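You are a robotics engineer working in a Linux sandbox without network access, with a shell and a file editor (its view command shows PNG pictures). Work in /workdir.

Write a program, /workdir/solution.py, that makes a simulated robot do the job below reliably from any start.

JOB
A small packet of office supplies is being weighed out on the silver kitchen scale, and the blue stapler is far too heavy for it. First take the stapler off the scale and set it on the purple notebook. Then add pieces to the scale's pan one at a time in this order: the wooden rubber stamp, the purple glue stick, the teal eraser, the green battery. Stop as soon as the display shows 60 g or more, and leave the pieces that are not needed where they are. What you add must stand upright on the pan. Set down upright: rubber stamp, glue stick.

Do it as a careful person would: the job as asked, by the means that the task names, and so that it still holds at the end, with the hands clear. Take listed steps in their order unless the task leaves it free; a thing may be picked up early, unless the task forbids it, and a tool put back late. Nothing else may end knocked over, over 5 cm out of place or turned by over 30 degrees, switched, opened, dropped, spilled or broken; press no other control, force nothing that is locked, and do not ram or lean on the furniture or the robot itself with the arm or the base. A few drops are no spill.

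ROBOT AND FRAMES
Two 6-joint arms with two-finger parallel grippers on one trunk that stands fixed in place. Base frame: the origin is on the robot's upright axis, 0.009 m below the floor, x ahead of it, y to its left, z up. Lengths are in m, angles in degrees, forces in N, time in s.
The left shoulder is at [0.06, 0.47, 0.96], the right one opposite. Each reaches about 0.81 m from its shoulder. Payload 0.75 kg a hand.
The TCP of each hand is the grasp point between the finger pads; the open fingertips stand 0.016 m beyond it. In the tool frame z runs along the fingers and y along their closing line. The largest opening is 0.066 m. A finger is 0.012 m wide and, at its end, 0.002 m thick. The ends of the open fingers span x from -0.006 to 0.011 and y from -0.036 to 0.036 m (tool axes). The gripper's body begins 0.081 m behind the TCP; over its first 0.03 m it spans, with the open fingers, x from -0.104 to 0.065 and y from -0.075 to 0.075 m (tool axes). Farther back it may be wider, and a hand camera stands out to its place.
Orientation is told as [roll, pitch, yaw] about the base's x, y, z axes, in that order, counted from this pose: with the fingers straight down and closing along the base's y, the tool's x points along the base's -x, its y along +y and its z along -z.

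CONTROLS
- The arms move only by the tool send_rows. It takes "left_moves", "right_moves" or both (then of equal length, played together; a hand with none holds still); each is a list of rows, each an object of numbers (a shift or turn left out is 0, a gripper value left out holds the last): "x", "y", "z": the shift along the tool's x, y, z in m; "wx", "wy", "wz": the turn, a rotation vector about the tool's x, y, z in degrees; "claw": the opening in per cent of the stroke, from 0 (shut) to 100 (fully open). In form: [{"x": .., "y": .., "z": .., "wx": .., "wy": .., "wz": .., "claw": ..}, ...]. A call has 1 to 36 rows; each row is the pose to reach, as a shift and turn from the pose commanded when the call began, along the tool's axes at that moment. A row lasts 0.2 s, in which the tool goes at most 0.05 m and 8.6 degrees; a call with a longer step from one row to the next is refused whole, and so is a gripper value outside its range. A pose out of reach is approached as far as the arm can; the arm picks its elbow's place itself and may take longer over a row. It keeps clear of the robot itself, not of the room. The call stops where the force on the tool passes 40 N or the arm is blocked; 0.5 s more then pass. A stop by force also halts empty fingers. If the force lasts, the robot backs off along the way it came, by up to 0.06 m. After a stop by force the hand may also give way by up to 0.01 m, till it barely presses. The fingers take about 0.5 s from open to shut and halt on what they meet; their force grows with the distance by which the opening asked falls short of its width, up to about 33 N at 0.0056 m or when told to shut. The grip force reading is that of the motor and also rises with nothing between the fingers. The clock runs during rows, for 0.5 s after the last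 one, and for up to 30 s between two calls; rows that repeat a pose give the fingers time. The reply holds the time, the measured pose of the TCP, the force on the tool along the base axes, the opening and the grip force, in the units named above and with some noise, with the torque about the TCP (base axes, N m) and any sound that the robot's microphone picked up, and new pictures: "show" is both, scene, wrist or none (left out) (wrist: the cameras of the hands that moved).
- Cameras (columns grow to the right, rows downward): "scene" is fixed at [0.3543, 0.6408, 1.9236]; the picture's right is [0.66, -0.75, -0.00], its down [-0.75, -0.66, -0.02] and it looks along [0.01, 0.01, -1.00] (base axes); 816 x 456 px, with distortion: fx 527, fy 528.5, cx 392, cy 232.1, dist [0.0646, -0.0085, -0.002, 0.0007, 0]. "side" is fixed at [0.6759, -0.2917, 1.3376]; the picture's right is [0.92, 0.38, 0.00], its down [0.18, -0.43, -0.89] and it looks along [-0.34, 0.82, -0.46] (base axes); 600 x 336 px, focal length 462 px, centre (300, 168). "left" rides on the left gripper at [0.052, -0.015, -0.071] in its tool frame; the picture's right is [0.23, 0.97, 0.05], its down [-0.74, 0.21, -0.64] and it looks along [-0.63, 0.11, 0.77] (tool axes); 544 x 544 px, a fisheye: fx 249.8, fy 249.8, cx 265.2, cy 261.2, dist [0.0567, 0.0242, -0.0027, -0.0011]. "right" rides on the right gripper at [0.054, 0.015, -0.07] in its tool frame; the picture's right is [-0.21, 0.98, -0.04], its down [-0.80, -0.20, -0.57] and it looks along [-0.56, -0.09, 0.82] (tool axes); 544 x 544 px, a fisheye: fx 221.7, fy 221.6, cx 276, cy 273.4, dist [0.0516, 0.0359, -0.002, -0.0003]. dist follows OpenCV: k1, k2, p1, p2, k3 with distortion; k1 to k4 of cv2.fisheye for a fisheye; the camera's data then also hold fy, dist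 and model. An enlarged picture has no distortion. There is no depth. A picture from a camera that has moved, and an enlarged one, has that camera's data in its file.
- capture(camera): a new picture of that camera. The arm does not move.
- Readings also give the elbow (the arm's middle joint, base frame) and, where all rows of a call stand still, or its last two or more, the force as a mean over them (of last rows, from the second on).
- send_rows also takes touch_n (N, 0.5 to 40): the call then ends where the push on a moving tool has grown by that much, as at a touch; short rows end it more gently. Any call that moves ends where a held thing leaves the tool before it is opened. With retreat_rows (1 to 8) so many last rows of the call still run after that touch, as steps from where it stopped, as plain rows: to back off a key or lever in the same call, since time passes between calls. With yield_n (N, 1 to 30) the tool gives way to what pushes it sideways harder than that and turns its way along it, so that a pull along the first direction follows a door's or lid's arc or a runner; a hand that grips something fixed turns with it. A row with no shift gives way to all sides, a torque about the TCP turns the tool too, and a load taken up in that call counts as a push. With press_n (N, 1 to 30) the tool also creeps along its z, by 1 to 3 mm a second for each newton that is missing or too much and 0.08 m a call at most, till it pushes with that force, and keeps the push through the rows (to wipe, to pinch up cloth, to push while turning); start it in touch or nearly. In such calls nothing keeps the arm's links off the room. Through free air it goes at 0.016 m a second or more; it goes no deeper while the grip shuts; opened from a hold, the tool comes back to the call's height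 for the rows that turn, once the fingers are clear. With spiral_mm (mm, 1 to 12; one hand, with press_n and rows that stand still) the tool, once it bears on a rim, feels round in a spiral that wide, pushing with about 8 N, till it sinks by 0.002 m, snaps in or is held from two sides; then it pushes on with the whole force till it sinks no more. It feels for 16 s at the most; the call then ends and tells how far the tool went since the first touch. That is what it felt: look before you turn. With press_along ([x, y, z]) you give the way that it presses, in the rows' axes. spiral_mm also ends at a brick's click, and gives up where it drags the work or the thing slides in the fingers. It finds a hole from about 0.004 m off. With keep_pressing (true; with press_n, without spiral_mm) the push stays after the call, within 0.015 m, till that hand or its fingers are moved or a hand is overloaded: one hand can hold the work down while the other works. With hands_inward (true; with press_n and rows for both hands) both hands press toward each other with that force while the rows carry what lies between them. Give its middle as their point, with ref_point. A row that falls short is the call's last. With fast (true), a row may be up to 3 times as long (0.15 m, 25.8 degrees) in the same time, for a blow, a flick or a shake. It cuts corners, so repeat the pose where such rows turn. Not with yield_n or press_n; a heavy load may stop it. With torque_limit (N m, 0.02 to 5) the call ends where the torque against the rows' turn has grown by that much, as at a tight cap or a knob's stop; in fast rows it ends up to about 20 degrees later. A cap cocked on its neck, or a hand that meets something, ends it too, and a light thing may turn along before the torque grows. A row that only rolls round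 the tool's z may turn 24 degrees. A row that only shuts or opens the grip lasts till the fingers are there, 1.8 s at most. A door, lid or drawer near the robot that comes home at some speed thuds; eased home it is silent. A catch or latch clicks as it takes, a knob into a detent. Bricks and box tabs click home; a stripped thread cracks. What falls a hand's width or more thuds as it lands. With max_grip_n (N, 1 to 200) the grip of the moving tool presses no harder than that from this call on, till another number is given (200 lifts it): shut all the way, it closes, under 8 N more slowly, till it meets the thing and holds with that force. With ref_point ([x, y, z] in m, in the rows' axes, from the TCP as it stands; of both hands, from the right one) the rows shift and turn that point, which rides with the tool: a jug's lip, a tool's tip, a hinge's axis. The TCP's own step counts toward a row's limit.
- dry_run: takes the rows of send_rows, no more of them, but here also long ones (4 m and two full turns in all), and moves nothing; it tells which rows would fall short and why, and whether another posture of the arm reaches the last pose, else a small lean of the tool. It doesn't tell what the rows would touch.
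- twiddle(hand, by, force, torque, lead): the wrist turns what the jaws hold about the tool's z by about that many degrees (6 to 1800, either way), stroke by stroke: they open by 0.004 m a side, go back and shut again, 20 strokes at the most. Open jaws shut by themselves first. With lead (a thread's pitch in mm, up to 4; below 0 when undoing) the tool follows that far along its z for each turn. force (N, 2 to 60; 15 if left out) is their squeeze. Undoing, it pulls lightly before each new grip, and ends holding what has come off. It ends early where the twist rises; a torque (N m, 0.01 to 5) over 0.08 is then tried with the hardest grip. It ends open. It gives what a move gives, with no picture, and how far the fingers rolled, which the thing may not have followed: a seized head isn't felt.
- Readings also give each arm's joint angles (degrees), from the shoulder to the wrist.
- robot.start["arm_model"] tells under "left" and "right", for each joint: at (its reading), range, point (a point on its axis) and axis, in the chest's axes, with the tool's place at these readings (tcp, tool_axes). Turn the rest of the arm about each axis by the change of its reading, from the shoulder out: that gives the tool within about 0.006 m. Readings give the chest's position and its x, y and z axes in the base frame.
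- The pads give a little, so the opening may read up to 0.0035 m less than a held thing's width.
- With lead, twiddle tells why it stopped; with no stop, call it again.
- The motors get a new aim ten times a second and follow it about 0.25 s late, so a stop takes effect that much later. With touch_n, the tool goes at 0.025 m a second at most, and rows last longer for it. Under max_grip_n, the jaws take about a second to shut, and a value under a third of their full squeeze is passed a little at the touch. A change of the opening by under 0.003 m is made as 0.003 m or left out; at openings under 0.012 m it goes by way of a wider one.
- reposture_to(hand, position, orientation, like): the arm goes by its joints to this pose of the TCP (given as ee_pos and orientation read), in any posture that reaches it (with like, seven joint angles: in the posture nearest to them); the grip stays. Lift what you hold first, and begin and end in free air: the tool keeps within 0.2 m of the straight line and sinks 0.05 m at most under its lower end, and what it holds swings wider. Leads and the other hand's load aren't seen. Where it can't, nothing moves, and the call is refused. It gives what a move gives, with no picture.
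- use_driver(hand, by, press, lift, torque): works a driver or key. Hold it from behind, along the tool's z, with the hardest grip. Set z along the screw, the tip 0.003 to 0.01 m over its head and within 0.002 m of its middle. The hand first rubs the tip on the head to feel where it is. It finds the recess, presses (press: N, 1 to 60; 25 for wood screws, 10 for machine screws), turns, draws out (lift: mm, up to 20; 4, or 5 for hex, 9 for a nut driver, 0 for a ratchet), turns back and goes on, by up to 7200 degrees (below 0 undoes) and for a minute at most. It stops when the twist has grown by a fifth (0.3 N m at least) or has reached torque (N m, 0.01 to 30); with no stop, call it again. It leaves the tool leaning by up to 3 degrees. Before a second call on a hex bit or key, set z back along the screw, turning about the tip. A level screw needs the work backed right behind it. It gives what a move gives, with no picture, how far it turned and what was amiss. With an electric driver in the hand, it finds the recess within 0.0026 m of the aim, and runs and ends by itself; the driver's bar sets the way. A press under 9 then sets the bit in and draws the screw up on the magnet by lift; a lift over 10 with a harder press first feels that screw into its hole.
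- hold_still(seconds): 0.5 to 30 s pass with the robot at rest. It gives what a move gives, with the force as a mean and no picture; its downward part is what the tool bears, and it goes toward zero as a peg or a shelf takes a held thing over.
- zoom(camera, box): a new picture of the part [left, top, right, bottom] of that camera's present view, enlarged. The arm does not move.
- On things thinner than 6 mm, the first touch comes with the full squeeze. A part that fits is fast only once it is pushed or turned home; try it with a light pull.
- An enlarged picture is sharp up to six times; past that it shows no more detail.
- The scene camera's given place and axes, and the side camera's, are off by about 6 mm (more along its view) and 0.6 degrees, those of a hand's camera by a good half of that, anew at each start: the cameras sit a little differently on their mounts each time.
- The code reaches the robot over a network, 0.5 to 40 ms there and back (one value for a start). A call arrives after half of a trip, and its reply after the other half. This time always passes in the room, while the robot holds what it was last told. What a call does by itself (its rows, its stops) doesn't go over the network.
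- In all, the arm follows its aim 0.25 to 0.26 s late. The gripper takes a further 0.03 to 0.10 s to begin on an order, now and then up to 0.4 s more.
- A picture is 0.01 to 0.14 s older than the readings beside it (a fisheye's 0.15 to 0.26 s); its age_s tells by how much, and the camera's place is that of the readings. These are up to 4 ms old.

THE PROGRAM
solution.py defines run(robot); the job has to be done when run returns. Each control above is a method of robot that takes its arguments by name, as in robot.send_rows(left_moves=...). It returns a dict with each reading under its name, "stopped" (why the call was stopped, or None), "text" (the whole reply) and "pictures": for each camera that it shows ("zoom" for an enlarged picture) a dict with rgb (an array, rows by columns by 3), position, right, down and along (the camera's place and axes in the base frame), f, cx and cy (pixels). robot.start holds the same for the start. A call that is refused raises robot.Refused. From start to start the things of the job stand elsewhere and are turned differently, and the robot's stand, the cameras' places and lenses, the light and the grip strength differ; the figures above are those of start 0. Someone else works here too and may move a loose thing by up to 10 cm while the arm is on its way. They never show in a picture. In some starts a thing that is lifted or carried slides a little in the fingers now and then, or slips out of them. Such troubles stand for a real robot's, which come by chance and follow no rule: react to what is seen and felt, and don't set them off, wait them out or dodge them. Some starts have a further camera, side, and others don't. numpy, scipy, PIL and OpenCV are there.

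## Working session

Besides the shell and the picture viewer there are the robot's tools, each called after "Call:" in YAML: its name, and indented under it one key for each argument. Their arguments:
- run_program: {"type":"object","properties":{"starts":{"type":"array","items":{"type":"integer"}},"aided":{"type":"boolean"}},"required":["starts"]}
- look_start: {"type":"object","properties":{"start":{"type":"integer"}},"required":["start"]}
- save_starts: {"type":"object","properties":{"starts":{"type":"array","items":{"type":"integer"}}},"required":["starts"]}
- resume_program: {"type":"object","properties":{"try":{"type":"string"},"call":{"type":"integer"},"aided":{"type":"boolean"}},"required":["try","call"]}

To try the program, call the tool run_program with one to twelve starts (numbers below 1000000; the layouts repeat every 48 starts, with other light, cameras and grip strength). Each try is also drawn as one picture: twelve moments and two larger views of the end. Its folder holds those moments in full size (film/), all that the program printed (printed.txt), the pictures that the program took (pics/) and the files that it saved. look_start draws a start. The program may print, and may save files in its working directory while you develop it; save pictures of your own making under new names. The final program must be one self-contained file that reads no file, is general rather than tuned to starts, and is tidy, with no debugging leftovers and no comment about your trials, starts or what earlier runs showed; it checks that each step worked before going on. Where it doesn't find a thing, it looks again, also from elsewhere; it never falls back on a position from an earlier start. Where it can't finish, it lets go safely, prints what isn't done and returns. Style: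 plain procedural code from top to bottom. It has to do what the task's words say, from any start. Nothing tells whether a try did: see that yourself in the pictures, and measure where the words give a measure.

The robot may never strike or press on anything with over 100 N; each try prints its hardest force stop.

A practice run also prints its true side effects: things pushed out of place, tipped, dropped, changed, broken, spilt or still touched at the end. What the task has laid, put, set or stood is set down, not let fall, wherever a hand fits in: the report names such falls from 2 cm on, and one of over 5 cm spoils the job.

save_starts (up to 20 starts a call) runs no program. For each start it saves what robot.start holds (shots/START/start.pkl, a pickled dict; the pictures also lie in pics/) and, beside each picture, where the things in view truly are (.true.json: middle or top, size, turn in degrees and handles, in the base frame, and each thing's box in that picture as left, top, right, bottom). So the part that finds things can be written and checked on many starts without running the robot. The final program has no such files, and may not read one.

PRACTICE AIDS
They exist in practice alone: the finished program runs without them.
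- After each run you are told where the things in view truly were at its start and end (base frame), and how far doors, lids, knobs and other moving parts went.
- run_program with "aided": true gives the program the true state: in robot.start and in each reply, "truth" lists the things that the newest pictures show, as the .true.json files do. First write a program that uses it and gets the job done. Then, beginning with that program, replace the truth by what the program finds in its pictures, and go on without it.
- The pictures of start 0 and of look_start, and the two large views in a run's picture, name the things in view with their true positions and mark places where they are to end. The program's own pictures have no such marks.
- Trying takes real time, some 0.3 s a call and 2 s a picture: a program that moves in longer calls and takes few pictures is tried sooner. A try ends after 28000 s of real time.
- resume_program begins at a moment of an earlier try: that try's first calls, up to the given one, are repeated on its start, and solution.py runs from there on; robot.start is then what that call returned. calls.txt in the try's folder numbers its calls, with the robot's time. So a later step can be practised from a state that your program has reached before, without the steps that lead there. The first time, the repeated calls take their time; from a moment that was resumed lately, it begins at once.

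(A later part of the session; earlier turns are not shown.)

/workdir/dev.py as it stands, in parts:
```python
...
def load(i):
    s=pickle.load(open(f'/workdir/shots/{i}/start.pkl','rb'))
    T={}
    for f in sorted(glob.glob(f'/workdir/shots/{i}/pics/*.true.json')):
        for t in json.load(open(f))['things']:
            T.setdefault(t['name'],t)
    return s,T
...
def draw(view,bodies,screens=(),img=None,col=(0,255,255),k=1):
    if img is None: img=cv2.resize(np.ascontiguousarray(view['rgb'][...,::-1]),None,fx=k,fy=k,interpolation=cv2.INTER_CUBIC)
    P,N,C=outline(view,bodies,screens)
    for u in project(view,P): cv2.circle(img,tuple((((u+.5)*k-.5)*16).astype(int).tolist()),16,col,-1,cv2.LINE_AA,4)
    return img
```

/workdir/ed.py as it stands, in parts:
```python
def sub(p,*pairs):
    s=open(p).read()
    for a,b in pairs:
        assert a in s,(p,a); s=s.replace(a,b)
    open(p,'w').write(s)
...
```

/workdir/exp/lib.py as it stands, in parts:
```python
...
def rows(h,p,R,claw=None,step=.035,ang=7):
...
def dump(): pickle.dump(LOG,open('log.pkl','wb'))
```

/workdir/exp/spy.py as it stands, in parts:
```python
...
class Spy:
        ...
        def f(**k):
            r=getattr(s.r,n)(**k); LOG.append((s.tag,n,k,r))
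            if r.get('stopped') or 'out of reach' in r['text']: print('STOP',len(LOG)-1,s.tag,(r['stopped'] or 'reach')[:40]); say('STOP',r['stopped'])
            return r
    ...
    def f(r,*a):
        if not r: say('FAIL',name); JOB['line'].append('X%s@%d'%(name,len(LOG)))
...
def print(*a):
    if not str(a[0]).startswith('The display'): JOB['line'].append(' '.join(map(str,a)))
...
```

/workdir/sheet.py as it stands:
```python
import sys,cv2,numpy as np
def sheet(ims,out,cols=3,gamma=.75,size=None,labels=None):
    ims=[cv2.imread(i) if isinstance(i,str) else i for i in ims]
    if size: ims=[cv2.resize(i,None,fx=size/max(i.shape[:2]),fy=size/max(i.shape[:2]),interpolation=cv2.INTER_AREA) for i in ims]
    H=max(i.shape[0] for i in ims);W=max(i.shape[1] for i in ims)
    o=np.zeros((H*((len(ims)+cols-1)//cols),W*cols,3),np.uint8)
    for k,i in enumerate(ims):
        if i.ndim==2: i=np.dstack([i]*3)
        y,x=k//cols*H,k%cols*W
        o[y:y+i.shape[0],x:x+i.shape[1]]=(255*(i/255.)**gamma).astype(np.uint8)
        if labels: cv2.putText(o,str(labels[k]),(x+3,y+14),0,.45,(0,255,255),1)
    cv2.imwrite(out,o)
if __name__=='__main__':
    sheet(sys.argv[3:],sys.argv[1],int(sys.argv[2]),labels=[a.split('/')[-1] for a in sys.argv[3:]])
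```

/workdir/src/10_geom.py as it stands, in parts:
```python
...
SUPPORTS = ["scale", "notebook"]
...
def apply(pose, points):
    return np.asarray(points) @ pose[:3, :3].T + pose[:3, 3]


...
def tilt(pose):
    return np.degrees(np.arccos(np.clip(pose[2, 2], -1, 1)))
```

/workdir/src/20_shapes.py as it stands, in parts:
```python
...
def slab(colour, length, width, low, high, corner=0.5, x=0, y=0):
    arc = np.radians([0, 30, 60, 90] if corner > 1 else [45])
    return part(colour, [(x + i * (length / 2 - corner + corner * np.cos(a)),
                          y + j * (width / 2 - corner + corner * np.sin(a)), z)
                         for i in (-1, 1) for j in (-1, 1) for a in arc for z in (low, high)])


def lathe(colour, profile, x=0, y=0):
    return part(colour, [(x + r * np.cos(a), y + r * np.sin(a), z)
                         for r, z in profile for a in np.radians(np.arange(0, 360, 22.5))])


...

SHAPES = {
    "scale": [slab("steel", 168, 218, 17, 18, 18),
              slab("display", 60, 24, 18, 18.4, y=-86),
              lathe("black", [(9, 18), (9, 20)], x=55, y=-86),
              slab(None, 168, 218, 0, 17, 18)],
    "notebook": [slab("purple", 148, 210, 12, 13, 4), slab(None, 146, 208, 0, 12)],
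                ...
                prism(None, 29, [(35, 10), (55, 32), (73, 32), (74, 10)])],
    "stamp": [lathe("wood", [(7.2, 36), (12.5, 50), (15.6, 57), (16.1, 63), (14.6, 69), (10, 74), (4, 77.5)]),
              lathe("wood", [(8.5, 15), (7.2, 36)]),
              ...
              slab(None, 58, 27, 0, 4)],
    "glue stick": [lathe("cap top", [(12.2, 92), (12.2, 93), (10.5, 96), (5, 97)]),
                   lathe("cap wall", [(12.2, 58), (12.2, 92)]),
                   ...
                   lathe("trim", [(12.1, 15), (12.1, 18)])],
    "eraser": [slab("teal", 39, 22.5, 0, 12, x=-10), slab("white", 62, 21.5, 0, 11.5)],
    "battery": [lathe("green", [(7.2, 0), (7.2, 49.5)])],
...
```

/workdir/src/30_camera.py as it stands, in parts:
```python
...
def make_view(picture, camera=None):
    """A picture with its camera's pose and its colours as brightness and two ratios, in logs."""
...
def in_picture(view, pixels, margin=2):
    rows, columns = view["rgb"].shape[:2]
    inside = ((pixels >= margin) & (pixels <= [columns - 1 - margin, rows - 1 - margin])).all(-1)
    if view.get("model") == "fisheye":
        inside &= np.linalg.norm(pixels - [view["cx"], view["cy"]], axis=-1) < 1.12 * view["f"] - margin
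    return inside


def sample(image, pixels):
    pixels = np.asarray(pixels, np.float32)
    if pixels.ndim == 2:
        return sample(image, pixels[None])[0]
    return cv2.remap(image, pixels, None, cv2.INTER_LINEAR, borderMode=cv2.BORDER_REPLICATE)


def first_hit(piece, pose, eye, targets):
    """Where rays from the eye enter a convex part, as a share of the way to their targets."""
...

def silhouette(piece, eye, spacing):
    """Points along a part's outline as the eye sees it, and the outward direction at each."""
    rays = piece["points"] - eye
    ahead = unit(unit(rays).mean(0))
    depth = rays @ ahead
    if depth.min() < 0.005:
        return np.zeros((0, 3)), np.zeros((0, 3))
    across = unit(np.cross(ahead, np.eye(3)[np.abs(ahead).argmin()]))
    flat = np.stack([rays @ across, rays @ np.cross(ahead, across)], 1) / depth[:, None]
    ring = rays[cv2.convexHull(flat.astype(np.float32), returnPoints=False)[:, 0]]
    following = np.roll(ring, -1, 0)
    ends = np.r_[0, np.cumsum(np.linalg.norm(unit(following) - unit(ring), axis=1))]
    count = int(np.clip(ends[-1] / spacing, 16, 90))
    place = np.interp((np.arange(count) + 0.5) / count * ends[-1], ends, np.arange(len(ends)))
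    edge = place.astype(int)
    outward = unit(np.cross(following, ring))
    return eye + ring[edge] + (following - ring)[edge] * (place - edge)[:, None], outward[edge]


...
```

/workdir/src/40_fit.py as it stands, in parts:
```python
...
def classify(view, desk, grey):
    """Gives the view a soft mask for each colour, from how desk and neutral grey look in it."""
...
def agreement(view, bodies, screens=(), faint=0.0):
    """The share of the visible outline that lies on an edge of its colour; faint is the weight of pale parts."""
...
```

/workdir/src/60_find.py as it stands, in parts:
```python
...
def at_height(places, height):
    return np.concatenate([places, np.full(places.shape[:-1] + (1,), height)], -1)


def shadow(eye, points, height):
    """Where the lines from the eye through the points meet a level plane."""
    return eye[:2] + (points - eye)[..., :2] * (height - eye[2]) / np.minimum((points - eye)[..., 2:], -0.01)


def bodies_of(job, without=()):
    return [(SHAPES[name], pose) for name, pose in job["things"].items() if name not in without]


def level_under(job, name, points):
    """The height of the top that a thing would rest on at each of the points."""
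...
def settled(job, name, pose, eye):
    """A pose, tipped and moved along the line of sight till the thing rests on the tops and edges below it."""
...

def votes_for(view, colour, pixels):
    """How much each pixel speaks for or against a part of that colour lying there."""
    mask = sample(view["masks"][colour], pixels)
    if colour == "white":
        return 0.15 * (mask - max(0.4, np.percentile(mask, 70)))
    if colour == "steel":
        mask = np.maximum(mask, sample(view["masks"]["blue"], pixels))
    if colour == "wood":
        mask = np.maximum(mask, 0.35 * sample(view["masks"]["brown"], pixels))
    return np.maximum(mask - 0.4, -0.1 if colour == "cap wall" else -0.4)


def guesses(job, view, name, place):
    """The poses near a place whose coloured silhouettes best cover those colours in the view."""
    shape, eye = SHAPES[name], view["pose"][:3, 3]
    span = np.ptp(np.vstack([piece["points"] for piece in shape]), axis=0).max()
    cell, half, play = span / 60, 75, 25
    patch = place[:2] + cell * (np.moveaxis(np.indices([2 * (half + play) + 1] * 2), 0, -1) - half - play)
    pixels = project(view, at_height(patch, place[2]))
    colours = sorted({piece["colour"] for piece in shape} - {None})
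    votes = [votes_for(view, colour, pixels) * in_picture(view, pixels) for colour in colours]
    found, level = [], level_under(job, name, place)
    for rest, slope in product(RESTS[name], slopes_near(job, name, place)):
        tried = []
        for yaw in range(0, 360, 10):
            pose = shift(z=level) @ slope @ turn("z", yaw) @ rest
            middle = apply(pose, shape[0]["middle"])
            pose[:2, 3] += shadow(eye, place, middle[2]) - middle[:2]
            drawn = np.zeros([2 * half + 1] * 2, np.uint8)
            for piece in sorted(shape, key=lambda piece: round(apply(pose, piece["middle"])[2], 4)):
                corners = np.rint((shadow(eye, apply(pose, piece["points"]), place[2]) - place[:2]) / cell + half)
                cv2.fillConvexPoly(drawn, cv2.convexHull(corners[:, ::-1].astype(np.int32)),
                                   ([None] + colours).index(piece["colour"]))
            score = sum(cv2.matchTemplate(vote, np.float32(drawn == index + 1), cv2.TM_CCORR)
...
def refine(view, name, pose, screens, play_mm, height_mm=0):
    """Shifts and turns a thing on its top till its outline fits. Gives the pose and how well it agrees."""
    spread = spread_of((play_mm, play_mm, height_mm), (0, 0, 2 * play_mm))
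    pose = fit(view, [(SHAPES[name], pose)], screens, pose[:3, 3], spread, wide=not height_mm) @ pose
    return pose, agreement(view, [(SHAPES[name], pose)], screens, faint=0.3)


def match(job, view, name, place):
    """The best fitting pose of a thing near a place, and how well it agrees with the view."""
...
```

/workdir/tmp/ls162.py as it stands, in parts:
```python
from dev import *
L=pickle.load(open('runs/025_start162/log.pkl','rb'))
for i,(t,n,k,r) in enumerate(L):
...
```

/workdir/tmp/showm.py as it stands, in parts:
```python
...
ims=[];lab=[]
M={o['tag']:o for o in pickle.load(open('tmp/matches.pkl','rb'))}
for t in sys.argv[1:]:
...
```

```bash
cd /workdir && cat src/50_arm.py src/80_look.py src/90_handle.py; cat ed.py mk.sh
```

```text
# ---------------------------------------------------------------- arms

SHOULDERS = {"left": np.array([0.06, 0.47, 0.96]), "right": np.array([0.06, -0.47, 0.96])}
UPPER_ARM, FOREARM, WRIST_TO_TCP = 0.3059, 0.30, 0.20
FULL_OPENING = 0.066
LOADS = {"stapler": 0.2, "stamp": 0.04, "glue stick": 0.04}
SUNK = np.array([0, 1, 0.6, 0, 0, 0])
ROW_KEYS = ("x", "y", "z", "wx", "wy", "wz")


def hand_pose(point, yaw=0.0, lean=0.0):
    """The tool at a point, its fingers leaning from straight down toward the direction yaw."""
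    return shift(*point) @ turn("z", yaw) @ turn("y", 180 - lean)


def wrist_of(hand, poses):
    return poses[..., :3, 3] - WRIST_TO_TCP * poses[..., :3, 2] - SHOULDERS[hand]


def joints_for(hand, poses):
    """Waist, shoulder, elbow and the three wrist angles (degrees) for one tool pose or many."""
    wrist = wrist_of(hand, poses)
    x, y, z = np.moveaxis(wrist, -1, 0)
    stretch = ((wrist ** 2).sum(-1) - UPPER_ARM ** 2 - FOREARM ** 2) / (2 * UPPER_ARM * FOREARM)
    elbow = np.arccos(np.clip(stretch, -1, 1))
    waist = np.arctan2(y, x)
    shoulder = np.arctan2(np.hypot(x, y), z) - np.arctan2(FOREARM * np.sin(elbow), UPPER_ARM + FOREARM * np.cos(elbow))
    forearm = (Rotation.from_rotvec(np.multiply.outer(waist, UP))
               * Rotation.from_rotvec(np.multiply.outer(shoulder + elbow, [0, 1, 0]))).as_matrix()
    rest = np.swapaxes(forearm, -1, -2) @ poses[..., :3, :3]
    return np.degrees(np.stack([waist, shoulder, elbow, np.arctan2(rest[..., 1, 2], rest[..., 0, 2]),
                                np.arccos(np.clip(rest[..., 2, 2], -1, 1)),
                                np.arctan2(rest[..., 2, 1], -rest[..., 2, 0])], -1))


def pose_for(hand, joints):
    return (shift(*SHOULDERS[hand]) @ turn("z", joints[0]) @ turn("y", joints[1]) @ shift(z=UPPER_ARM)
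            @ turn("y", joints[2]) @ shift(z=FOREARM) @ turn("z", joints[3]) @ turn("y", joints[4])
            @ turn("z", joints[5]) @ shift(z=WRIST_TO_TCP))


def lag(joints, sense, load):
    """How far each soft joint trails its aim (degrees), from weight and from friction against its last motion."""
    lever = (UPPER_ARM * np.sin(np.radians(joints[1])) + FOREARM * np.sin(np.radians(joints[1] + joints[2]))) / 0.6
    weight = np.array([0, -lever * (1.85 + 2.8 * load), -0.27, 0, 0, 0])
    friction = np.array([0.15, lever * (1.4 + 2.1 * load), 0.47, 0.13, 0.28, 0.19])
    return weight + 0.85 * friction * sense


def aim_for(hand, arm, joints, bias):
    """The command under which the arm comes to rest at these joint angles."""
    return pose_for(hand, joints + lag(joints, arm["sense"], arm["load"]) + bias[0]) @ bias[1]


def guess_aim(hand, arm):
    arm["aim"] = aim_for(hand, arm, joints_for(hand, arm["pose"]), (np.zeros(6), np.eye(4)))


def bias_of(hand, arm):
    """What the lag leaves unexplained of the present command: in the arm's joints, and at the tool."""
    joints = joints_for(hand, arm["pose"])
    lead = (joints_for(hand, arm["aim"]) - joints - lag(joints, arm["sense"], arm["load"])) * [1, 1, 1, 0, 0, 0]
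    return lead, inverse(aim_for(hand, arm, joints, (lead, np.eye(4)))) @ arm["aim"]


def note(job, reply):
    """Keeps the readings of a reply."""
    for hand in SHOULDERS:
        if hand + "_ee_pos" in reply:
            axes = Rotation.from_euler("xyz", reply[hand + "_orientation"], degrees=True).as_matrix()
            job[hand]["pose"] = frame(axes, reply[hand + "_ee_pos"]) @ turn("y", 180)
            job[hand].update(opening=reply[hand + "_opening"], squeeze=reply[hand + "_grip_force"])


def send(job, hand, aims, claw=None, **options):
    """Sends a hand through commanded poses. Tells whether it got through without a stop."""
    arm, steps = job[hand], []
    for before, aim in zip([arm["aim"]] + aims, aims):
        gap = difference(before, aim)
        count = int(max(np.linalg.norm(gap[:3]) / 0.045, np.degrees(np.linalg.norm(gap[3:])) / 7)) + 1
        steps += [between(before, aim, (index + 1) / count) for index in range(count)]
    while steps:
        rows = []
        for aim in steps[:36]:
            gap = difference(np.eye(4), inverse(arm["aim"]) @ aim)
            if np.linalg.norm(gap[3:]) > 1.6:
                break
            rows.append(dict(zip(ROW_KEYS, np.r_[gap[:3], np.degrees(gap[3:])].tolist())))
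            if claw is not None:
                rows[-1]["claw"] = claw
        reply = job["robot"].send_rows(**{hand + "_moves": rows}, **options)
        note(job, reply)
        miss = difference(arm["pose"], steps[len(rows) - 1])
        if reply["stopped"] or "out of reach" in reply["text"] or np.linalg.norm(miss[3:]) > 0.2:
            arm["sense"] = SUNK
            guess_aim(hand, arm)
            return False
        arm["aim"], steps = steps[len(rows) - 1], steps[len(rows):]
    return True


def glide(job, hand, goals, step):
    """Moves the tool, as its motors read it, in straight lines through the goals, leading each joint by its lag."""
    arm, aims = job[hand], []
    joints, bias = joints_for(hand, arm["pose"]), bias_of(hand, arm)
    arm["load"] = LOADS.get(arm["holds"], 0.0)
    for before, goal in zip([arm["pose"]] + goals, goals):
        gap = difference(before, goal)
        count = int(max(np.linalg.norm(gap[:3]), 0.2 * np.linalg.norm(gap[3:])) / step) + 1
        for index in range(count):
            wanted = joints_for(hand, between(before, goal, (index + 1) / count))
            arm["sense"] = np.clip(arm["sense"] + (wanted - joints) / 0.06, -1, 1)
            aims.append(aim_for(hand, arm, wanted, bias))
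            joints = wanted
    return send(job, hand, aims + aims[-1:])


def move(job, hand, goals, step, tolerance):
    """Glides through the goals and corrects what is left at the last one. Tells whether it got there."""
    left = np.inf
    for _ in range(4):
        if not glide(job, hand, goals, step):
            return False
        gap = difference(job[hand]["pose"], goals[-1])
        before, left, goals = left, max(np.linalg.norm(gap[:3]), np.linalg.norm(gap[3:]) / 8), goals[-1:]
        if left < tolerance or (left > 0.005 and abs(left - before) < 0.15 * before):
            break
    return left < tolerance + 0.005


def swing(job, hand, goal):
    """Takes the empty hand to a goal on an arc round its shoulder, high over the desk."""
    ends = [job[hand]["pose"], goal]
    ends = [shift(z=max(0.0, job["level"] + 0.19 - pose[2, 3])) @ pose for pose in ends]
    first, last = (joints_for(hand, pose) for pose in ends)
    way = []
    for share in np.linspace(0, 1, 7):
        waist = turn("z", first[0] + share * (last[0] - first[0]))
        axes = (waist @ between(turn("z", -first[0]) @ ends[0], turn("z", -last[0]) @ ends[1], share))[:3, :3]
        wrist = SHOULDERS[hand] + wrist_of(hand, pose_for(hand, first + share * (last - first)))
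        way.append(frame(axes, wrist + WRIST_TO_TCP * axes[:, 2]))
    return move(job, hand, way + [goal], step=0.03, tolerance=0.008)


def grip(job, hand, claw, newtons=200):
    return send(job, hand, [job[hand]["aim"]] * 4, claw=claw, max_grip_n=newtons)


# ---------------------------------------------------------------- looking with a hand


def true_pose(arm):
    """Where the tool is among the things: its reading, put right by what its camera last saw."""
    return arm["offset"] @ arm["pose"] @ arm["twist"]


def as_read(arm, pose):
    return inverse(arm["offset"]) @ pose @ inverse(arm["twist"])


def hand_bodies(arm):
    """The fingers, then what they hold."""
    held = [(SHAPES[arm["holds"]], true_pose(arm) @ arm["held"])] if arm["holds"] else []
    return [(fingers(arm["opening"]), true_pose(arm))] + held


def plain_colour(view, points, screens):
    """The commonest colour of those points that are in plain view, or None."""
    eye = view["pose"][:3, 3]
    for shape, pose in screens:
        for piece in shape:
            points = points[first_hit(piece, pose, eye, points) > 0.97]
    colours = colours_at(view, points) if len(points) else np.zeros((0, 3))
    colours = colours[(colours[:, 0] > 3.6) & (colours[:, 0] < 5.45)]
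    return commonest(colours) if len(colours) > 60 else None


def hand_view(job, hand):
    """A picture of the hand's camera. The first one also settles how the camera sits, from the fingers in it."""
    arm = job[hand]
    view = make_view(job["robot"].capture(camera=hand)["pictures"][hand], hand)
    tool, screens = true_pose(arm), hand_bodies(arm)
    view["pose"] = tool @ arm.get("mount", inverse(arm["pose"]) @ view["pose"])
    bare = PLAN[job["bare"] & (np.linalg.norm(PLAN - tool[:2, 3], axis=2) < 0.25)]
    desk = plain_colour(view, at_height(bare, job["level"]), screens + bodies_of(job, without=[arm["holds"]]))
    arm["desk"] = arm.get("desk", job["scene"]["desk"]) if desk is None else desk
    classify(view, arm["desk"], arm["desk"] + job["scene"]["grey"] - job["scene"]["desk"])
    if "mount" not in arm:
        view["pose"] = inverse(fit(view, screens, [], view["pose"][:3, 3], spread_of(3, 0.3), wide=True)) @ view["pose"]
        arm["mount"] = inverse(tool) @ view["pose"]
    return view


def look(job, hand, play_mm, play_degrees):
    """Takes a picture with the hand and learns from the things in it where the hand truly is."""
    arm = job[hand]
    view = hand_view(job, hand)
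    tool, bodies, screens = true_pose(arm), bodies_of(job, without=[arm["holds"]]), hand_bodies(arm)
    best, back = 0.35, np.eye(4)
    for wider, freer in ((1, 1), (1.5, 0.5), (0.5, 0.5), (1.5, 1.5), (0.7, 1.3)):
        spread = spread_of(wider * play_mm, freer * play_degrees * np.array([1, 1, 1.5]), tool[:3, :3])
        motion = fit(view, bodies, screens, tool[:3, 3], spread, wide=True)
        score = agreement(view, [(shape, motion @ pose) for shape, pose in bodies], screens, faint=0.3)
        if score > best + 0.05:
            best, back = score, inverse(motion)
        if best > 0.8:
            break
    tool, view["pose"] = back @ tool, back @ view["pose"]
    arm["offset"] = shift(*(tool[:3, 3] - arm["pose"][:3, 3]))
    arm["twist"] = inverse(arm["offset"] @ arm["pose"]) @ tool
    return view


def sight(job, hand, view, name):
    """A standing thing's pose as the hand's camera sees it, or None if it is not where it was."""
    screens = hand_bodies(job[hand]) + bodies_of(job, without=[name, job[hand]["holds"]])
    pose, score = refine(view, name, job["things"][name], screens, 2)
    return pose if score > 0.33 else None


def refit_held(job, hand, view):
    """Finds the held thing anew if it has slid in the fingers. Gives how far it may hang lower than is known."""
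    arm = job[hand]
    tool, (hand_body, (shape, before)) = true_pose(arm), hand_bodies(arm)
    best = agreement(view, [(shape, before)], [hand_body])
    least = max(best + 0.1, 0.48)
    for drop, swivel in ((0, 0), (0.008, 0), (0.003, 10), (0.003, -10), (0.016, 0), (0.024, 0), (0.032, 0)):
        if best > min(arm["match"] - 0.1, 0.8):
            break
        pose = nudge(np.r_[-drop * UP, np.radians(swivel) * tool[:3, 1]], tool[:3, 3]) @ before
        for sideways, askew in ((0.1, 0.1), (0.5, 0.5), (1, 2)):
            spread = spread_of((3, sideways, 3), (askew, 4, askew), tool[:3, :3])
            pose = fit(view, [(shape, pose)], [hand_body], tool[:3, 3], spread, wide=True) @ pose
            score = agreement(view, [(shape, pose)], [hand_body]) - 3 * drop - 0.03 * askew
            if score > max(best, least):
                best, arm["held"] = score, inverse(tool) @ pose
    return 0.02 if best < 0.4 * arm["match"] else 0.0


# ---------------------------------------------------------------- taking, carrying and setting down

WIDTHS = {"stapler": 0.030, "stamp": 0.027, "glue stick": 0.022, "eraser": 0.021, "battery": 0.013}


def holding(job, hand):
    """Whether the thing is still between the fingers. A grip that has gone slack is shut again first."""
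    arm = job[hand]
    if arm["squeeze"] < 3:
        send(job, hand, [arm["aim"]] * 2, claw=0)
    return arm["opening"] > 0.5 * WIDTHS[arm["holds"]]


def squeezed(name, pose, grasp, tool):
    """A thing's pose once the jaws have centred it and, if its sides are flat, squared it."""
    across, point = unit(tool[:3, 1] * [1, 1, 0]), apply(pose, grasp[:3, 3])
    side = max([*pose[:3, :3].T, *-pose[:3, :3].T], key=lambda axis: axis @ across)
    askew = np.cross(side, across)[2] if name in ("stapler", "eraser") else 0.0
    return nudge(np.r_[across * ((tool[:3, 3] - point) @ across), askew * UP], point) @ pose


def over(pose, height):
    """A tool pose raised in the plane between its fingers."""
    return shift(*height * unit(UP - pose[2, 1] * pose[:3, 1])) @ pose


def take(job, name, way):
    """Steers the open hand onto a thing by its camera and grips it. Tells whether it holds it."""
    hand, grasp = way["hand"], inverse(way["held"])
    arm = job[hand]
    if not swing(job, hand, as_read(arm, over(way["route"][0], LOOK_HEIGHT))):
        return False
    for height, play in ((0.06, (8, 3)), (0.022, (3, 1.5)), (0, (2, 1))):
        pose = sight(job, hand, look(job, hand, *play), name)
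        if pose is None:
            return False
        if not move(job, hand, [as_read(arm, over(pose @ grasp, height))], 0.01, 0.004 if height else 0.002):
            return False
    # A stapler on its side is gripped from lid to base, and so gently that it doesn't staple.
    width, newtons = (0.051, 16) if name == "stapler" and tilt(pose) > 45 else (WIDTHS[name], 200)
    if not grip(job, hand, 0, newtons) or abs(arm["opening"] - width) > 0.007:
        return False
    pose = squeezed(name, pose, grasp, true_pose(arm))
    arm.update(holds=name, held=inverse(true_pose(arm)) @ pose)
    view = look(job, hand, 2, 1)
    pose, arm["match"] = refine(view, name, pose, hand_bodies(arm)[:1], 1.5)
    arm["held"] = inverse(true_pose(arm)) @ pose
    return True


def righted(job, way):
    """The tool's pose at the route's end under which the thing stands as planned, however it sits in the fingers."""
    arm, put = job[way["hand"]], way["route"][-1]
    wanted, actual = put @ way["held"], put @ arm["held"]
    lean = Rotation.align_vectors([UP], [actual[:3, :3] @ wanted[2, :3]])[0].as_rotvec()
    shares = np.linspace(1, 0, 6)
    poses = np.array([nudge(np.r_[(wanted - actual)[:3, 3], share * lean], actual[:3, 3]) @ put for share in shares])
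    costs = np.minimum(awkwardness(job, way["maps"], way["hand"], poses), 200)
    return poses[np.argmin(costs + 100 * (1 - shares) * np.linalg.norm(lean))]


def carry(job, name, way):
    """Lifts the thing a little and carries it along its route, watching how it sits. Gives the last view, or None."""
    hand, count = way["hand"], len(way["route"])
    arm, way["doubt"] = job[hand], 0.0
    for leg in [[0]] + np.array_split(np.arange(count), count // 7 + 1):
        change = inverse(way["route"][-1]) @ righted(job, way)
        poses = way["route"] @ np.array([between(np.eye(4), change, share) for share in np.linspace(0, 1, count)])
        poses = shift(z=way["doubt"]) @ raised(way["maps"][0], poses, name, arm["held"])[leg]
        if not move(job, hand, [as_read(arm, pose) for pose in poses], 0.014, 0.005) or not holding(job, hand):
            return None
        view = look(job, hand, 3, 1.5)
        way["doubt"] = refit_held(job, hand, view)
    return view


def lower(job, hand, goal):
    """Sinks in small steps over a goal till the held thing bears, then takes the strain off the arm."""
    arm, stalls = job[hand], 0
    bias = bias_of(hand, arm)
    for _ in range(40):
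        height = arm["pose"][2, 3]
        if not glide(job, hand, [shift(z=height - 0.004 - goal[2, 3]) @ goal], 0.003):
            return
        stalls = stalls + 1 if height - arm["pose"][2, 3] < 0.0015 else 0
        if stalls >= (1 if height < goal[2, 3] + 0.005 else 2) or height < goal[2, 3] - 0.03:
            break
    arm.update(sense=np.zeros(6), load=0.0)
    send(job, hand, [aim_for(hand, arm, joints_for(hand, arm["pose"]), bias)] * 2)


def set_down(job, way):
    """Brings the held thing down at the route's end, standing straight."""
    hand = way["hand"]
    arm = job[hand]
    for _ in range(3):
        goal = as_read(arm, shift(z=0.01 + way["doubt"]) @ righted(job, way))
        gap = difference(arm["pose"], goal)
        if np.linalg.norm(gap[:3]) < 0.004 and np.linalg.norm(gap[3:]) < 0.03:
            break
        move(job, hand, [goal], 0.006, 0.003)
        if not holding(job, hand):
            return
        way["doubt"] = refit_held(job, hand, look(job, hand, 2, 1))
    lower(job, hand, as_read(arm, righted(job, way)))


def let_go(job, hand):
    """Opens the hand and takes it straight up."""
    arm = job[hand]
    for _ in range(3):
        if arm["opening"] < FULL_OPENING - 0.004:
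            grip(job, hand, 100)
    if arm["holds"]:
        job["things"][arm["holds"]] = true_pose(arm) @ arm["held"]
    arm.update(holds=None, load=0.0)
    glide(job, hand, [shift(z=0.07) @ arm["pose"]], 0.01)


def put_down_here(job, hand):
    """Sets whatever a hand holds down on what is below it."""
    arm, name = job[hand], job[hand]["holds"]
    if name and holding(job, hand):
        gap = overlap(height_maps(job, name)[0], (true_pose(arm) @ arm["held"])[None], body_points(name, 0))
        lower(job, hand, shift(z=gap[0]) @ arm["pose"])


def transfer(job, name, support):
    """One go at bringing a thing to its support. Tells whether there was a way to try."""
    way, job["fallen"] = plan(job, name, support), None
    if way is None:
        return False
    hand = way["hand"]
    park(job)
    if take(job, name, way):
        view = carry(job, name, way)
        if view and way["direct"] and sight(job, hand, view, support) is None:
            job["missed"].append(way["route"][0])
            way["route"] = way["route"][::-1]
            view = carry(job, name, way)
        if view:
            set_down(job, way)
            job["halted"] += [] if way["direct"] else [name]
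        else:
            job["fallen"] = name
            put_down_here(job, hand)
    else:
        job["missed"].append(way["route"][0])
        job[hand].update(offset=np.eye(4), twist=np.eye(4))
    let_go(job, hand)
    return True


def sub(p,*pairs):
    s=open(p).read()
    for a,b in pairs:
        assert a in s,(p,a); s=s.replace(a,b)
    open(p,'w').write(s)
def put(p,name,text):
    import re
    s=open(p).read(); a=s.index('def '+name+'('); m=re.search(r'\n\n\n(?=\S)|\n*\Z',s[a:]); s=s[:a]+text.strip('\n')+'\n\n\n'+s[a+m.end():]
    open(p,'w').write(s)
#!/bin/sh
cd /workdir; cat src/*.py $1 > solution.py; python -c "import solution"
```

```bash
cd /workdir && cp -r src tmp/src_before162 && cat > tmp/e1.py <<'E'
from ed import *
s=open('src/20_shapes.py').read()
a=s.index('    "stamp": [lathe("wood"'); b=s.index('    "glue stick": [lathe("cap top"'); c=s.index('    "eraser": [slab("teal"')
s=s[:a]+s[b:c]+s[a:b]+s[c:]
s=s.replace('SHAPES = {\n','# In the order in which they are looked for: what may carry or hide another thing comes before it.\nSHAPES = {\n')
open('src/20_shapes.py','w').write(s)
sub('src/30_camera.py',('def silhouette(','''def hidden(view, points, screens):
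    """Which of the points lie behind one of the screens (pairs of shape and pose)."""
    hits = [first_hit(piece, pose, view["pose"][:3, 3], points) for shape, pose in screens for piece in shape]
    return np.min(hits + [np.ones(len(points))], 0) < 0.99


def silhouette('''))
sub('src/80_look.py',('''    eye = view["pose"][:3, 3]
    for shape, pose in screens:
        for piece in shape:
            points = points[first_hit(piece, pose, eye, points) > 0.97]
''','''    points = points[~hidden(view, points, screens)]
'''))
sub('src/60_find.py',('''    votes = [votes_for(view, colour, pixels) * in_picture(view, pixels) for colour in colours]
    found, level = [], level_under(job, name, place)
''','''    found, level = [], level_under(job, name, place)
    ground = at_height(shadow(eye, at_height(patch, place[2]), level), level).reshape(-1, 3)
    worst = np.float32(hidden(view, ground, bodies_of(job, SUPPORTS + [name])).reshape(patch.shape[:2])) - 1
    votes = [np.maximum(votes_for(view, colour, pixels), worst) * in_picture(view, pixels) for colour in colours]
'''))
E
python -c "exec(open('tmp/e1.py').read())"
cat > tmp/collect.py <<'E'
from dev import *
out=[]
for d in sorted(glob.glob('runs/0[12]*')):
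    try: L=pickle.load(open(d+'/log.pkl','rb'))
    except Exception: continue
    seen=[]
    for i,(t,m,k,r) in enumerate(L):
        if 'match' not in r or k.get('camera')!='scene': continue
        name,place,(p,sc)=r['match']
        S=next((x[3] for x in L[i:] if 'survey' in x[3]),None)
        if S is None or 'scene' not in S or name not in ('stamp','glue stick','stapler') or name not in S['survey']['things']: continue
        T=S['survey']['things']; final=T[name]
        if np.linalg.norm(apply(final,SHAPES[name][0]['middle'])[:2]-place[:2])>0.04: continue
        near=tuple(sorted(n for n in T if n not in SUPPORTS and n!=name and np.linalg.norm((T[n]-final)[:2,3])<0.11))
        if any(n==name and nr==near and np.abs(f-final)[:3,3].max()<0.004 for n,f,nr in seen): continue
        seen.append((name,final,near)); order=list(SHAPES)
        job={'level':S['survey']['level'],'things':{a:b for a,b in T.items() if order.index(a)<order.index(name)}}
        out.append(dict(tag='%s:%d'%(d[5:8]+d[-4:].replace('t','_'),i+1),name=name,place=place,final=final,job=job,pic=r['pictures']['zoom'],scene=S['scene'],old=sc,near=near))
pickle.dump(out,open('tmp/matches.pkl','wb')); print(len(out),{n:sum(o['name']==n for o in out) for n in SHAPES})
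E
cat > tmp/bench.py <<'E'
from dev import *
import sys
name=sys.argv[1]; rows=[]; sc=[]
for o in pickle.load(open('tmp/matches.pkl','rb')):
    if not o['name'].startswith(name): continue
    n=o['name']
    z=make_view(o['pic']); classify(z,**o['scene']); job=o['job']; screens=bodies_of(job); fits=[]
    for cover,pose in guesses(job,z,n,o['place']):
        pose, score = refine(z, n, pose, screens, 3)
        for _ in range(2):
            resting = settled(job, n, pose, z["pose"][:3, 3])
            if np.abs(resting - pose).max() > 1e-4: pose, score = refine(z, n, resting, screens, 3)
        whole = agreement(z, [(SHAPES[n], pose)], screens, faint=1.0)
        fits.append((whole+2*cover-0.1*(tilt(pose)>45),tilt(pose),whole,cover,(score+whole)/2))
    up=max([f for f in fits if f[1]<9],default=(0,0,0,0,0)); ly=max([f for f in fits if f[1]>=9],default=(0,0,0,0,0))
    isup=tilt(o['final'])<9
    rows.append(((up[0]-ly[0])*(1 if isup else -1),o['tag'],'UP' if isup else 'L%d'%tilt(o['final']),'up w%.2f c%.2f'%up[2:4],'other t%d w%.2f c%.2f'%ly[1:4],'h%.0f'%(1000*(o['final'][2,3]-job['level'])),o['near']))
    sc.append((max(up,ly)[4],o['tag'],'old %.2f'%o['old'],rows[-1][2],*rows[-1][-2:]))
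rows.sort(); sc.sort()
for r in rows[:int(sys.argv[2])]: print('%.2f'%r[0],*r[1:])
print(len(rows),'median',np.median([r[0] for r in rows]))
for r in sc[:int(sys.argv[2])]: print('%.2f'%r[0],*r[1:])
E
python -c "exec(open('tmp/collect.py').read())"; (python -c "exec(open('tmp/bench.py').read())" stamp 14 > tmp/b1.txt 2>&1 &  python -c "exec(open('tmp/bench.py').read())" glue 10 > tmp/b2.txt 2>&1; wait); cat tmp/b1.txt tmp/b2.txt
```

```text
505 {'scale': 0, 'notebook': 0, 'stapler': 147, 'glue stick': 151, 'stamp': 207, 'eraser': 0, 'battery': 0}
-0.39 025_162:123 L108 up w0.72 c1.00 other t87 w0.59 c0.92 h53 ('glue stick',)
0.25 020_142:199 UP up w0.69 c0.93 other t108 w0.40 c1.00 h18 ('glue stick',)
0.32 015_134:74 UP up w0.68 c1.00 other t24 w0.44 c0.96 h18 ()
0.33 020_142:118 UP up w0.68 c0.98 other t109 w0.45 c0.98 h18 ()
0.35 025_146:128 UP up w0.66 c1.00 other t18 w0.47 c0.92 h18 ('glue stick',)
0.37 023_146:7 UP up w0.66 c1.00 other t19 w0.49 c0.90 h18 ()
0.38 025_146:89 UP up w0.65 c1.00 other t18 w0.45 c0.91 h18 ()
0.40 022_146:89 UP up w0.66 c1.00 other t18 w0.43 c0.91 h18 ()
0.47 015_135:99 L90 up w0.36 c0.95 other t87 w0.83 c1.00 h16 ()
0.47 011_106:126 UP up w0.76 c1.00 other t21 w0.53 c0.88 h18 ('glue stick',)
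0.48 021_143:129 UP up w0.82 c1.00 other t16 w0.57 c0.88 h18 ('glue stick',)
0.53 011_106:87 UP up w0.78 c1.00 other t21 w0.51 c0.87 h18 ()
0.54 015_134:110 UP up w0.58 c1.00 other t21 w0.27 c0.89 h18 ()
0.54 024_159:119 UP up w0.66 c1.00 other t108 w0.47 c0.87 h18 ('glue stick',)
207 median 1.1211312770843507
0.57 024_161:84 old 0.57 UP h18 ()
0.58 015_134:228 old 0.58 UP h18 ('glue stick',)
0.58 015_134:110 old 0.58 UP h18 ()
0.62 020_142:7 old 0.62 L20 h10 ()
0.62 024_161:122 old 0.62 UP h18 ('glue stick',)
0.63 019_142:218 old 0.59 L90 h34 ('eraser',)
0.64 012_121:125 old 0.64 UP h18 ('glue stick',)
0.64 012_121:89 old 0.64 UP h18 ()
0.65 025_146:89 old 0.65 UP h18 ()
0.65 011_113:130 old 0.66 UP h18 ('glue stick',)
0.66 024_159:119 old 0.66 UP h18 ('glue stick',)
0.66 024_159:81 old 0.66 UP h18 ()
0.66 013_129:140 old 0.66 UP h18 ('glue stick',)
0.66 022_146:89 old 0.66 UP h18 ()
0.40 024_154:156 UP up w0.96 c0.95 other t89 w0.55 c1.00 h18 ('stamp',)
0.42 025_146:129 UP up w0.99 c0.92 other t86 w0.50 c1.00 h18 ('battery', 'stamp')
0.47 022_146:139 L90 up w0.55 c0.91 other t90 w0.93 c1.00 h12 ('battery',)
0.47 013_129:141 UP up w0.98 c1.00 other t89 w0.62 c0.99 h18 ('stamp',)
0.48 022_150:130 UP up w0.99 c0.96 other t86 w0.54 c1.00 h18 ('stamp',)
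0.51 013_125:120 UP up w0.98 c1.00 other t86 w0.69 c0.94 h18 ('stamp',)
0.52 023_146:43 L90 up w0.52 c0.91 other t90 w0.97 c1.00 h12 ('battery',)
0.53 023_146:83 L90 up w0.53 c0.91 other t90 w0.98 c1.00 h12 ('eraser',)
0.54 024_153:168 UP up w0.93 c1.00 other t87 w0.50 c0.99 h18 ('stamp',)
0.56 012_123:10 UP up w0.90 c0.93 other t90 w0.31 c1.00 h0 ()
151 median 1.06102135181427
0.62 016_138:195 old 0.64 L90 h30 ('stamp',)
0.72 022_150:9 old 0.72 UP h0 ('eraser',)
0.75 024_153:9 old 0.75 UP h0 ('eraser',)
0.75 024_153:50 old 0.75 UP h0 ()
0.88 014_124:34 old 0.88 UP h0 ('battery',)
0.90 013_124:34 old 0.90 UP h0 ('battery',)
0.91 012_120:9 old 0.91 UP h0 ('battery',)
0.91 013_124:9 old 0.91 UP h0 ()
0.91 014_124:9 old 0.91 UP h0 ()
0.92 017_124:7 old 0.92 UP h0 ('battery',)
```

```bash
cd /workdir && cat > tmp/pan.py <<'E'
from dev import *
import sys
tags=['025_162:123','020_142:199','015_134:74','025_146:128','024_161:84','015_134:228','012_121:125','011_106:126']
ims=[];lab=[]
for o in pickle.load(open('tmp/matches.pkl','rb')):
    if o['tag'] not in tags: continue
    z=make_view(o['pic']); classify(z,**o['scene']); job=o['job']
    p,s=match(job,z,'stamp',o['place'])
    m=np.clip(z['masks']['wood'][...,None]*np.array((0,128,255))+z['masks']['brown'][...,None]*np.array((200,0,0)),0,255).astype(np.uint8)
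    rgb=draw(z,[(SHAPES['stamp'],p)],bodies_of(job)); H,W=m.shape[:2]
    ims+=[rgb[:,(W-H)//2:(W+H)//2],m[:,(W-H)//2:(W+H)//2]]; lab+=[o['tag']+' %.2f'%s,'']
sheet(ims,'tmp/a.png',6,size=270,labels=lab)
E
python -c "exec(open('tmp/pan.py').read())"
```

```text
(no output)
```

View /workdir/tmp/a.png

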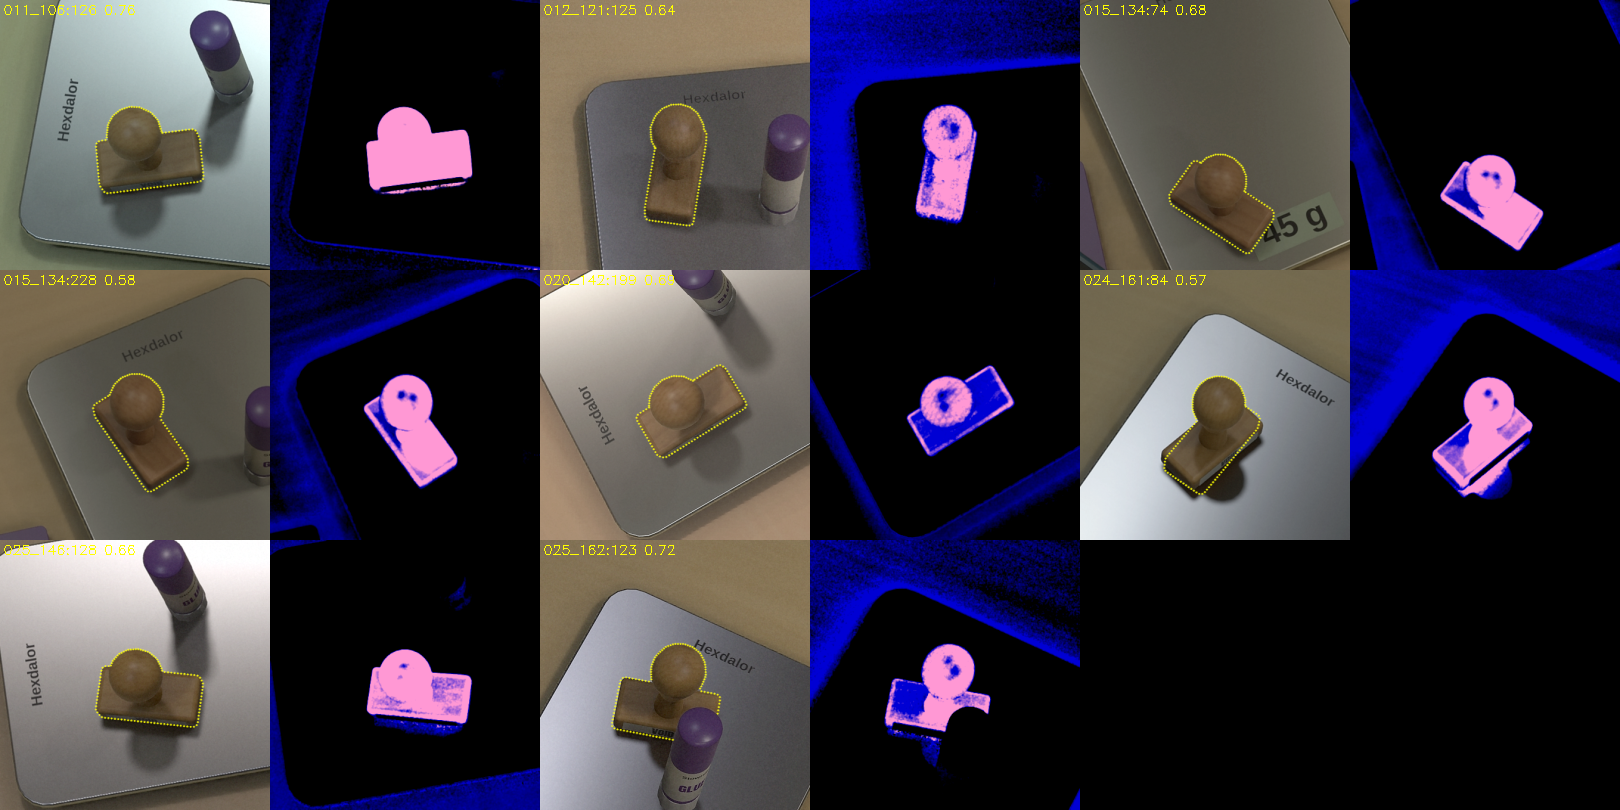

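```bash
cd /workdir && cp -r src tmp/src_before_brown && cat > tmp/e2.py <<'E'
from ed import *
sub('src/60_find.py',('def votes_for(view, colour, pixels):','def votes_for(view, colour, pixels, on_desk):'),
('mask = np.maximum(mask, 0.35 * sample(view["masks"]["brown"], pixels))','mask = np.maximum(mask, (1 - 0.65 * np.float32(on_desk)) * sample(view["masks"]["brown"], pixels))'),
('''    ground = at_height(shadow(eye, at_height(patch, place[2]), level), level).reshape(-1, 3)
    worst = np.float32(hidden(view, ground, bodies_of(job, SUPPORTS + [name])).reshape(patch.shape[:2])) - 1
    votes = [np.maximum(votes_for(view, colour, pixels), worst) * in_picture(view, pixels) for colour in colours]
''','''    ground = at_height(shadow(eye, at_height(patch, place[2]), level), level)
    unseen = hidden(view, ground.reshape(-1, 3), bodies_of(job, SUPPORTS + [name])).reshape(patch.shape[:2])
    votes = [votes_for(view, colour, pixels, level_under(job, name, ground) == job["level"]) for colour in colours]
    votes = [np.where(unseen, np.maximum(vote, 0), vote) * in_picture(view, pixels) for vote in votes]
'''))
E
python -c "exec(open('tmp/e2.py').read())"; python -c "exec(open('tmp/bench.py').read())" stamp 14
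```

```text
-2.72 025_162:123 L108 up w0.72 c1.00 other t0 w0.00 c0.00 h53 ('glue stick',)
0.32 015_134:74 UP up w0.68 c1.00 other t24 w0.44 c0.96 h18 ()
0.34 025_146:128 UP up w0.67 c1.00 other t18 w0.47 c0.93 h18 ('glue stick',)
0.35 022_146:89 UP up w0.63 c1.00 other t18 w0.44 c0.92 h18 ()
0.41 011_106:126 UP up w0.76 c1.00 other t18 w0.63 c0.86 h18 ('glue stick',)
0.47 015_135:99 L90 up w0.36 c0.95 other t87 w0.83 c1.00 h16 ()
0.51 015_134:110 UP up w0.58 c1.00 other t21 w0.28 c0.90 h18 ()
0.56 020_142:118 UP up w0.68 c1.00 other t21 w0.40 c0.86 h18 ()
0.57 020_142:42 UP up w0.70 c1.00 other t21 w0.43 c0.85 h18 ()
0.57 011_106:87 UP up w0.78 c1.00 other t21 w0.50 c0.86 h18 ()
0.58 011_113:92 UP up w0.70 c1.00 other t20 w0.37 c0.88 h18 ()
0.58 015_134:228 UP up w0.58 c1.00 other t22 w0.25 c0.87 h18 ('glue stick',)
0.60 024_159:119 UP up w0.65 c1.00 other t20 w0.41 c0.82 h18 ('glue stick',)
0.60 024_159:81 UP up w0.66 c1.00 other t20 w0.42 c0.82 h18 ()
207 median 1.1900310277938844
0.56 024_161:122 old 0.62 UP h18 ('glue stick',)
0.57 024_161:84 old 0.57 UP h18 ()
0.58 015_134:228 old 0.58 UP h18 ('glue stick',)
0.58 015_134:110 old 0.58 UP h18 ()
0.62 020_142:7 old 0.62 L20 h10 ()
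0.63 019_142:218 old 0.59 L90 h34 ('eraser',)
0.63 022_146:89 old 0.66 UP h18 ()
0.64 012_121:125 old 0.64 UP h18 ('glue stick',)
0.64 012_121:89 old 0.64 UP h18 ()
0.65 024_159:119 old 0.66 UP h18 ('glue stick',)
0.65 025_146:89 old 0.65 UP h18 ()
0.65 011_113:130 old 0.66 UP h18 ('glue stick',)
0.66 024_159:81 old 0.66 UP h18 ()
0.66 013_129:140 old 0.66 UP h18 ('glue stick',)
```

```bash
cd /workdir && python -c "exec(open('tmp/bench.py').read())" stapler 5; ./mk.sh exp/spy.py; awk 'length>120' src/*.py; df -h /workdir | tail -1
```

```text
-2.91 016_137:37 UP up w0.00 c0.00 other t13 w0.91 c1.00 h11 ()
-2.44 015_135:36 UP up w0.00 c0.00 other t19 w0.44 c1.00 h0 ()
0.47 015_133:69 UP up w0.77 c1.00 other t20 w0.46 c0.92 h0 ()
0.76 019_143:110 UP up w0.80 c1.00 other t20 w0.50 c0.77 h18 ()
1.10 014_124:50 UP up w0.94 c1.00 other t15 w0.34 c0.75 h18 ()
147 median 2.913461685180664
0.43 024_154:35 old 0.43 L84 h22 ()
0.44 015_135:36 old 0.87 UP h0 ()
0.47 019_143:181 old 0.48 L95 h21 ()
0.48 024_154:75 old 0.48 L98 h34 ()
0.57 017_124:5 old 0.53 L94 h29 ()
/dev/vda        252G   14G   68G  18% /
```

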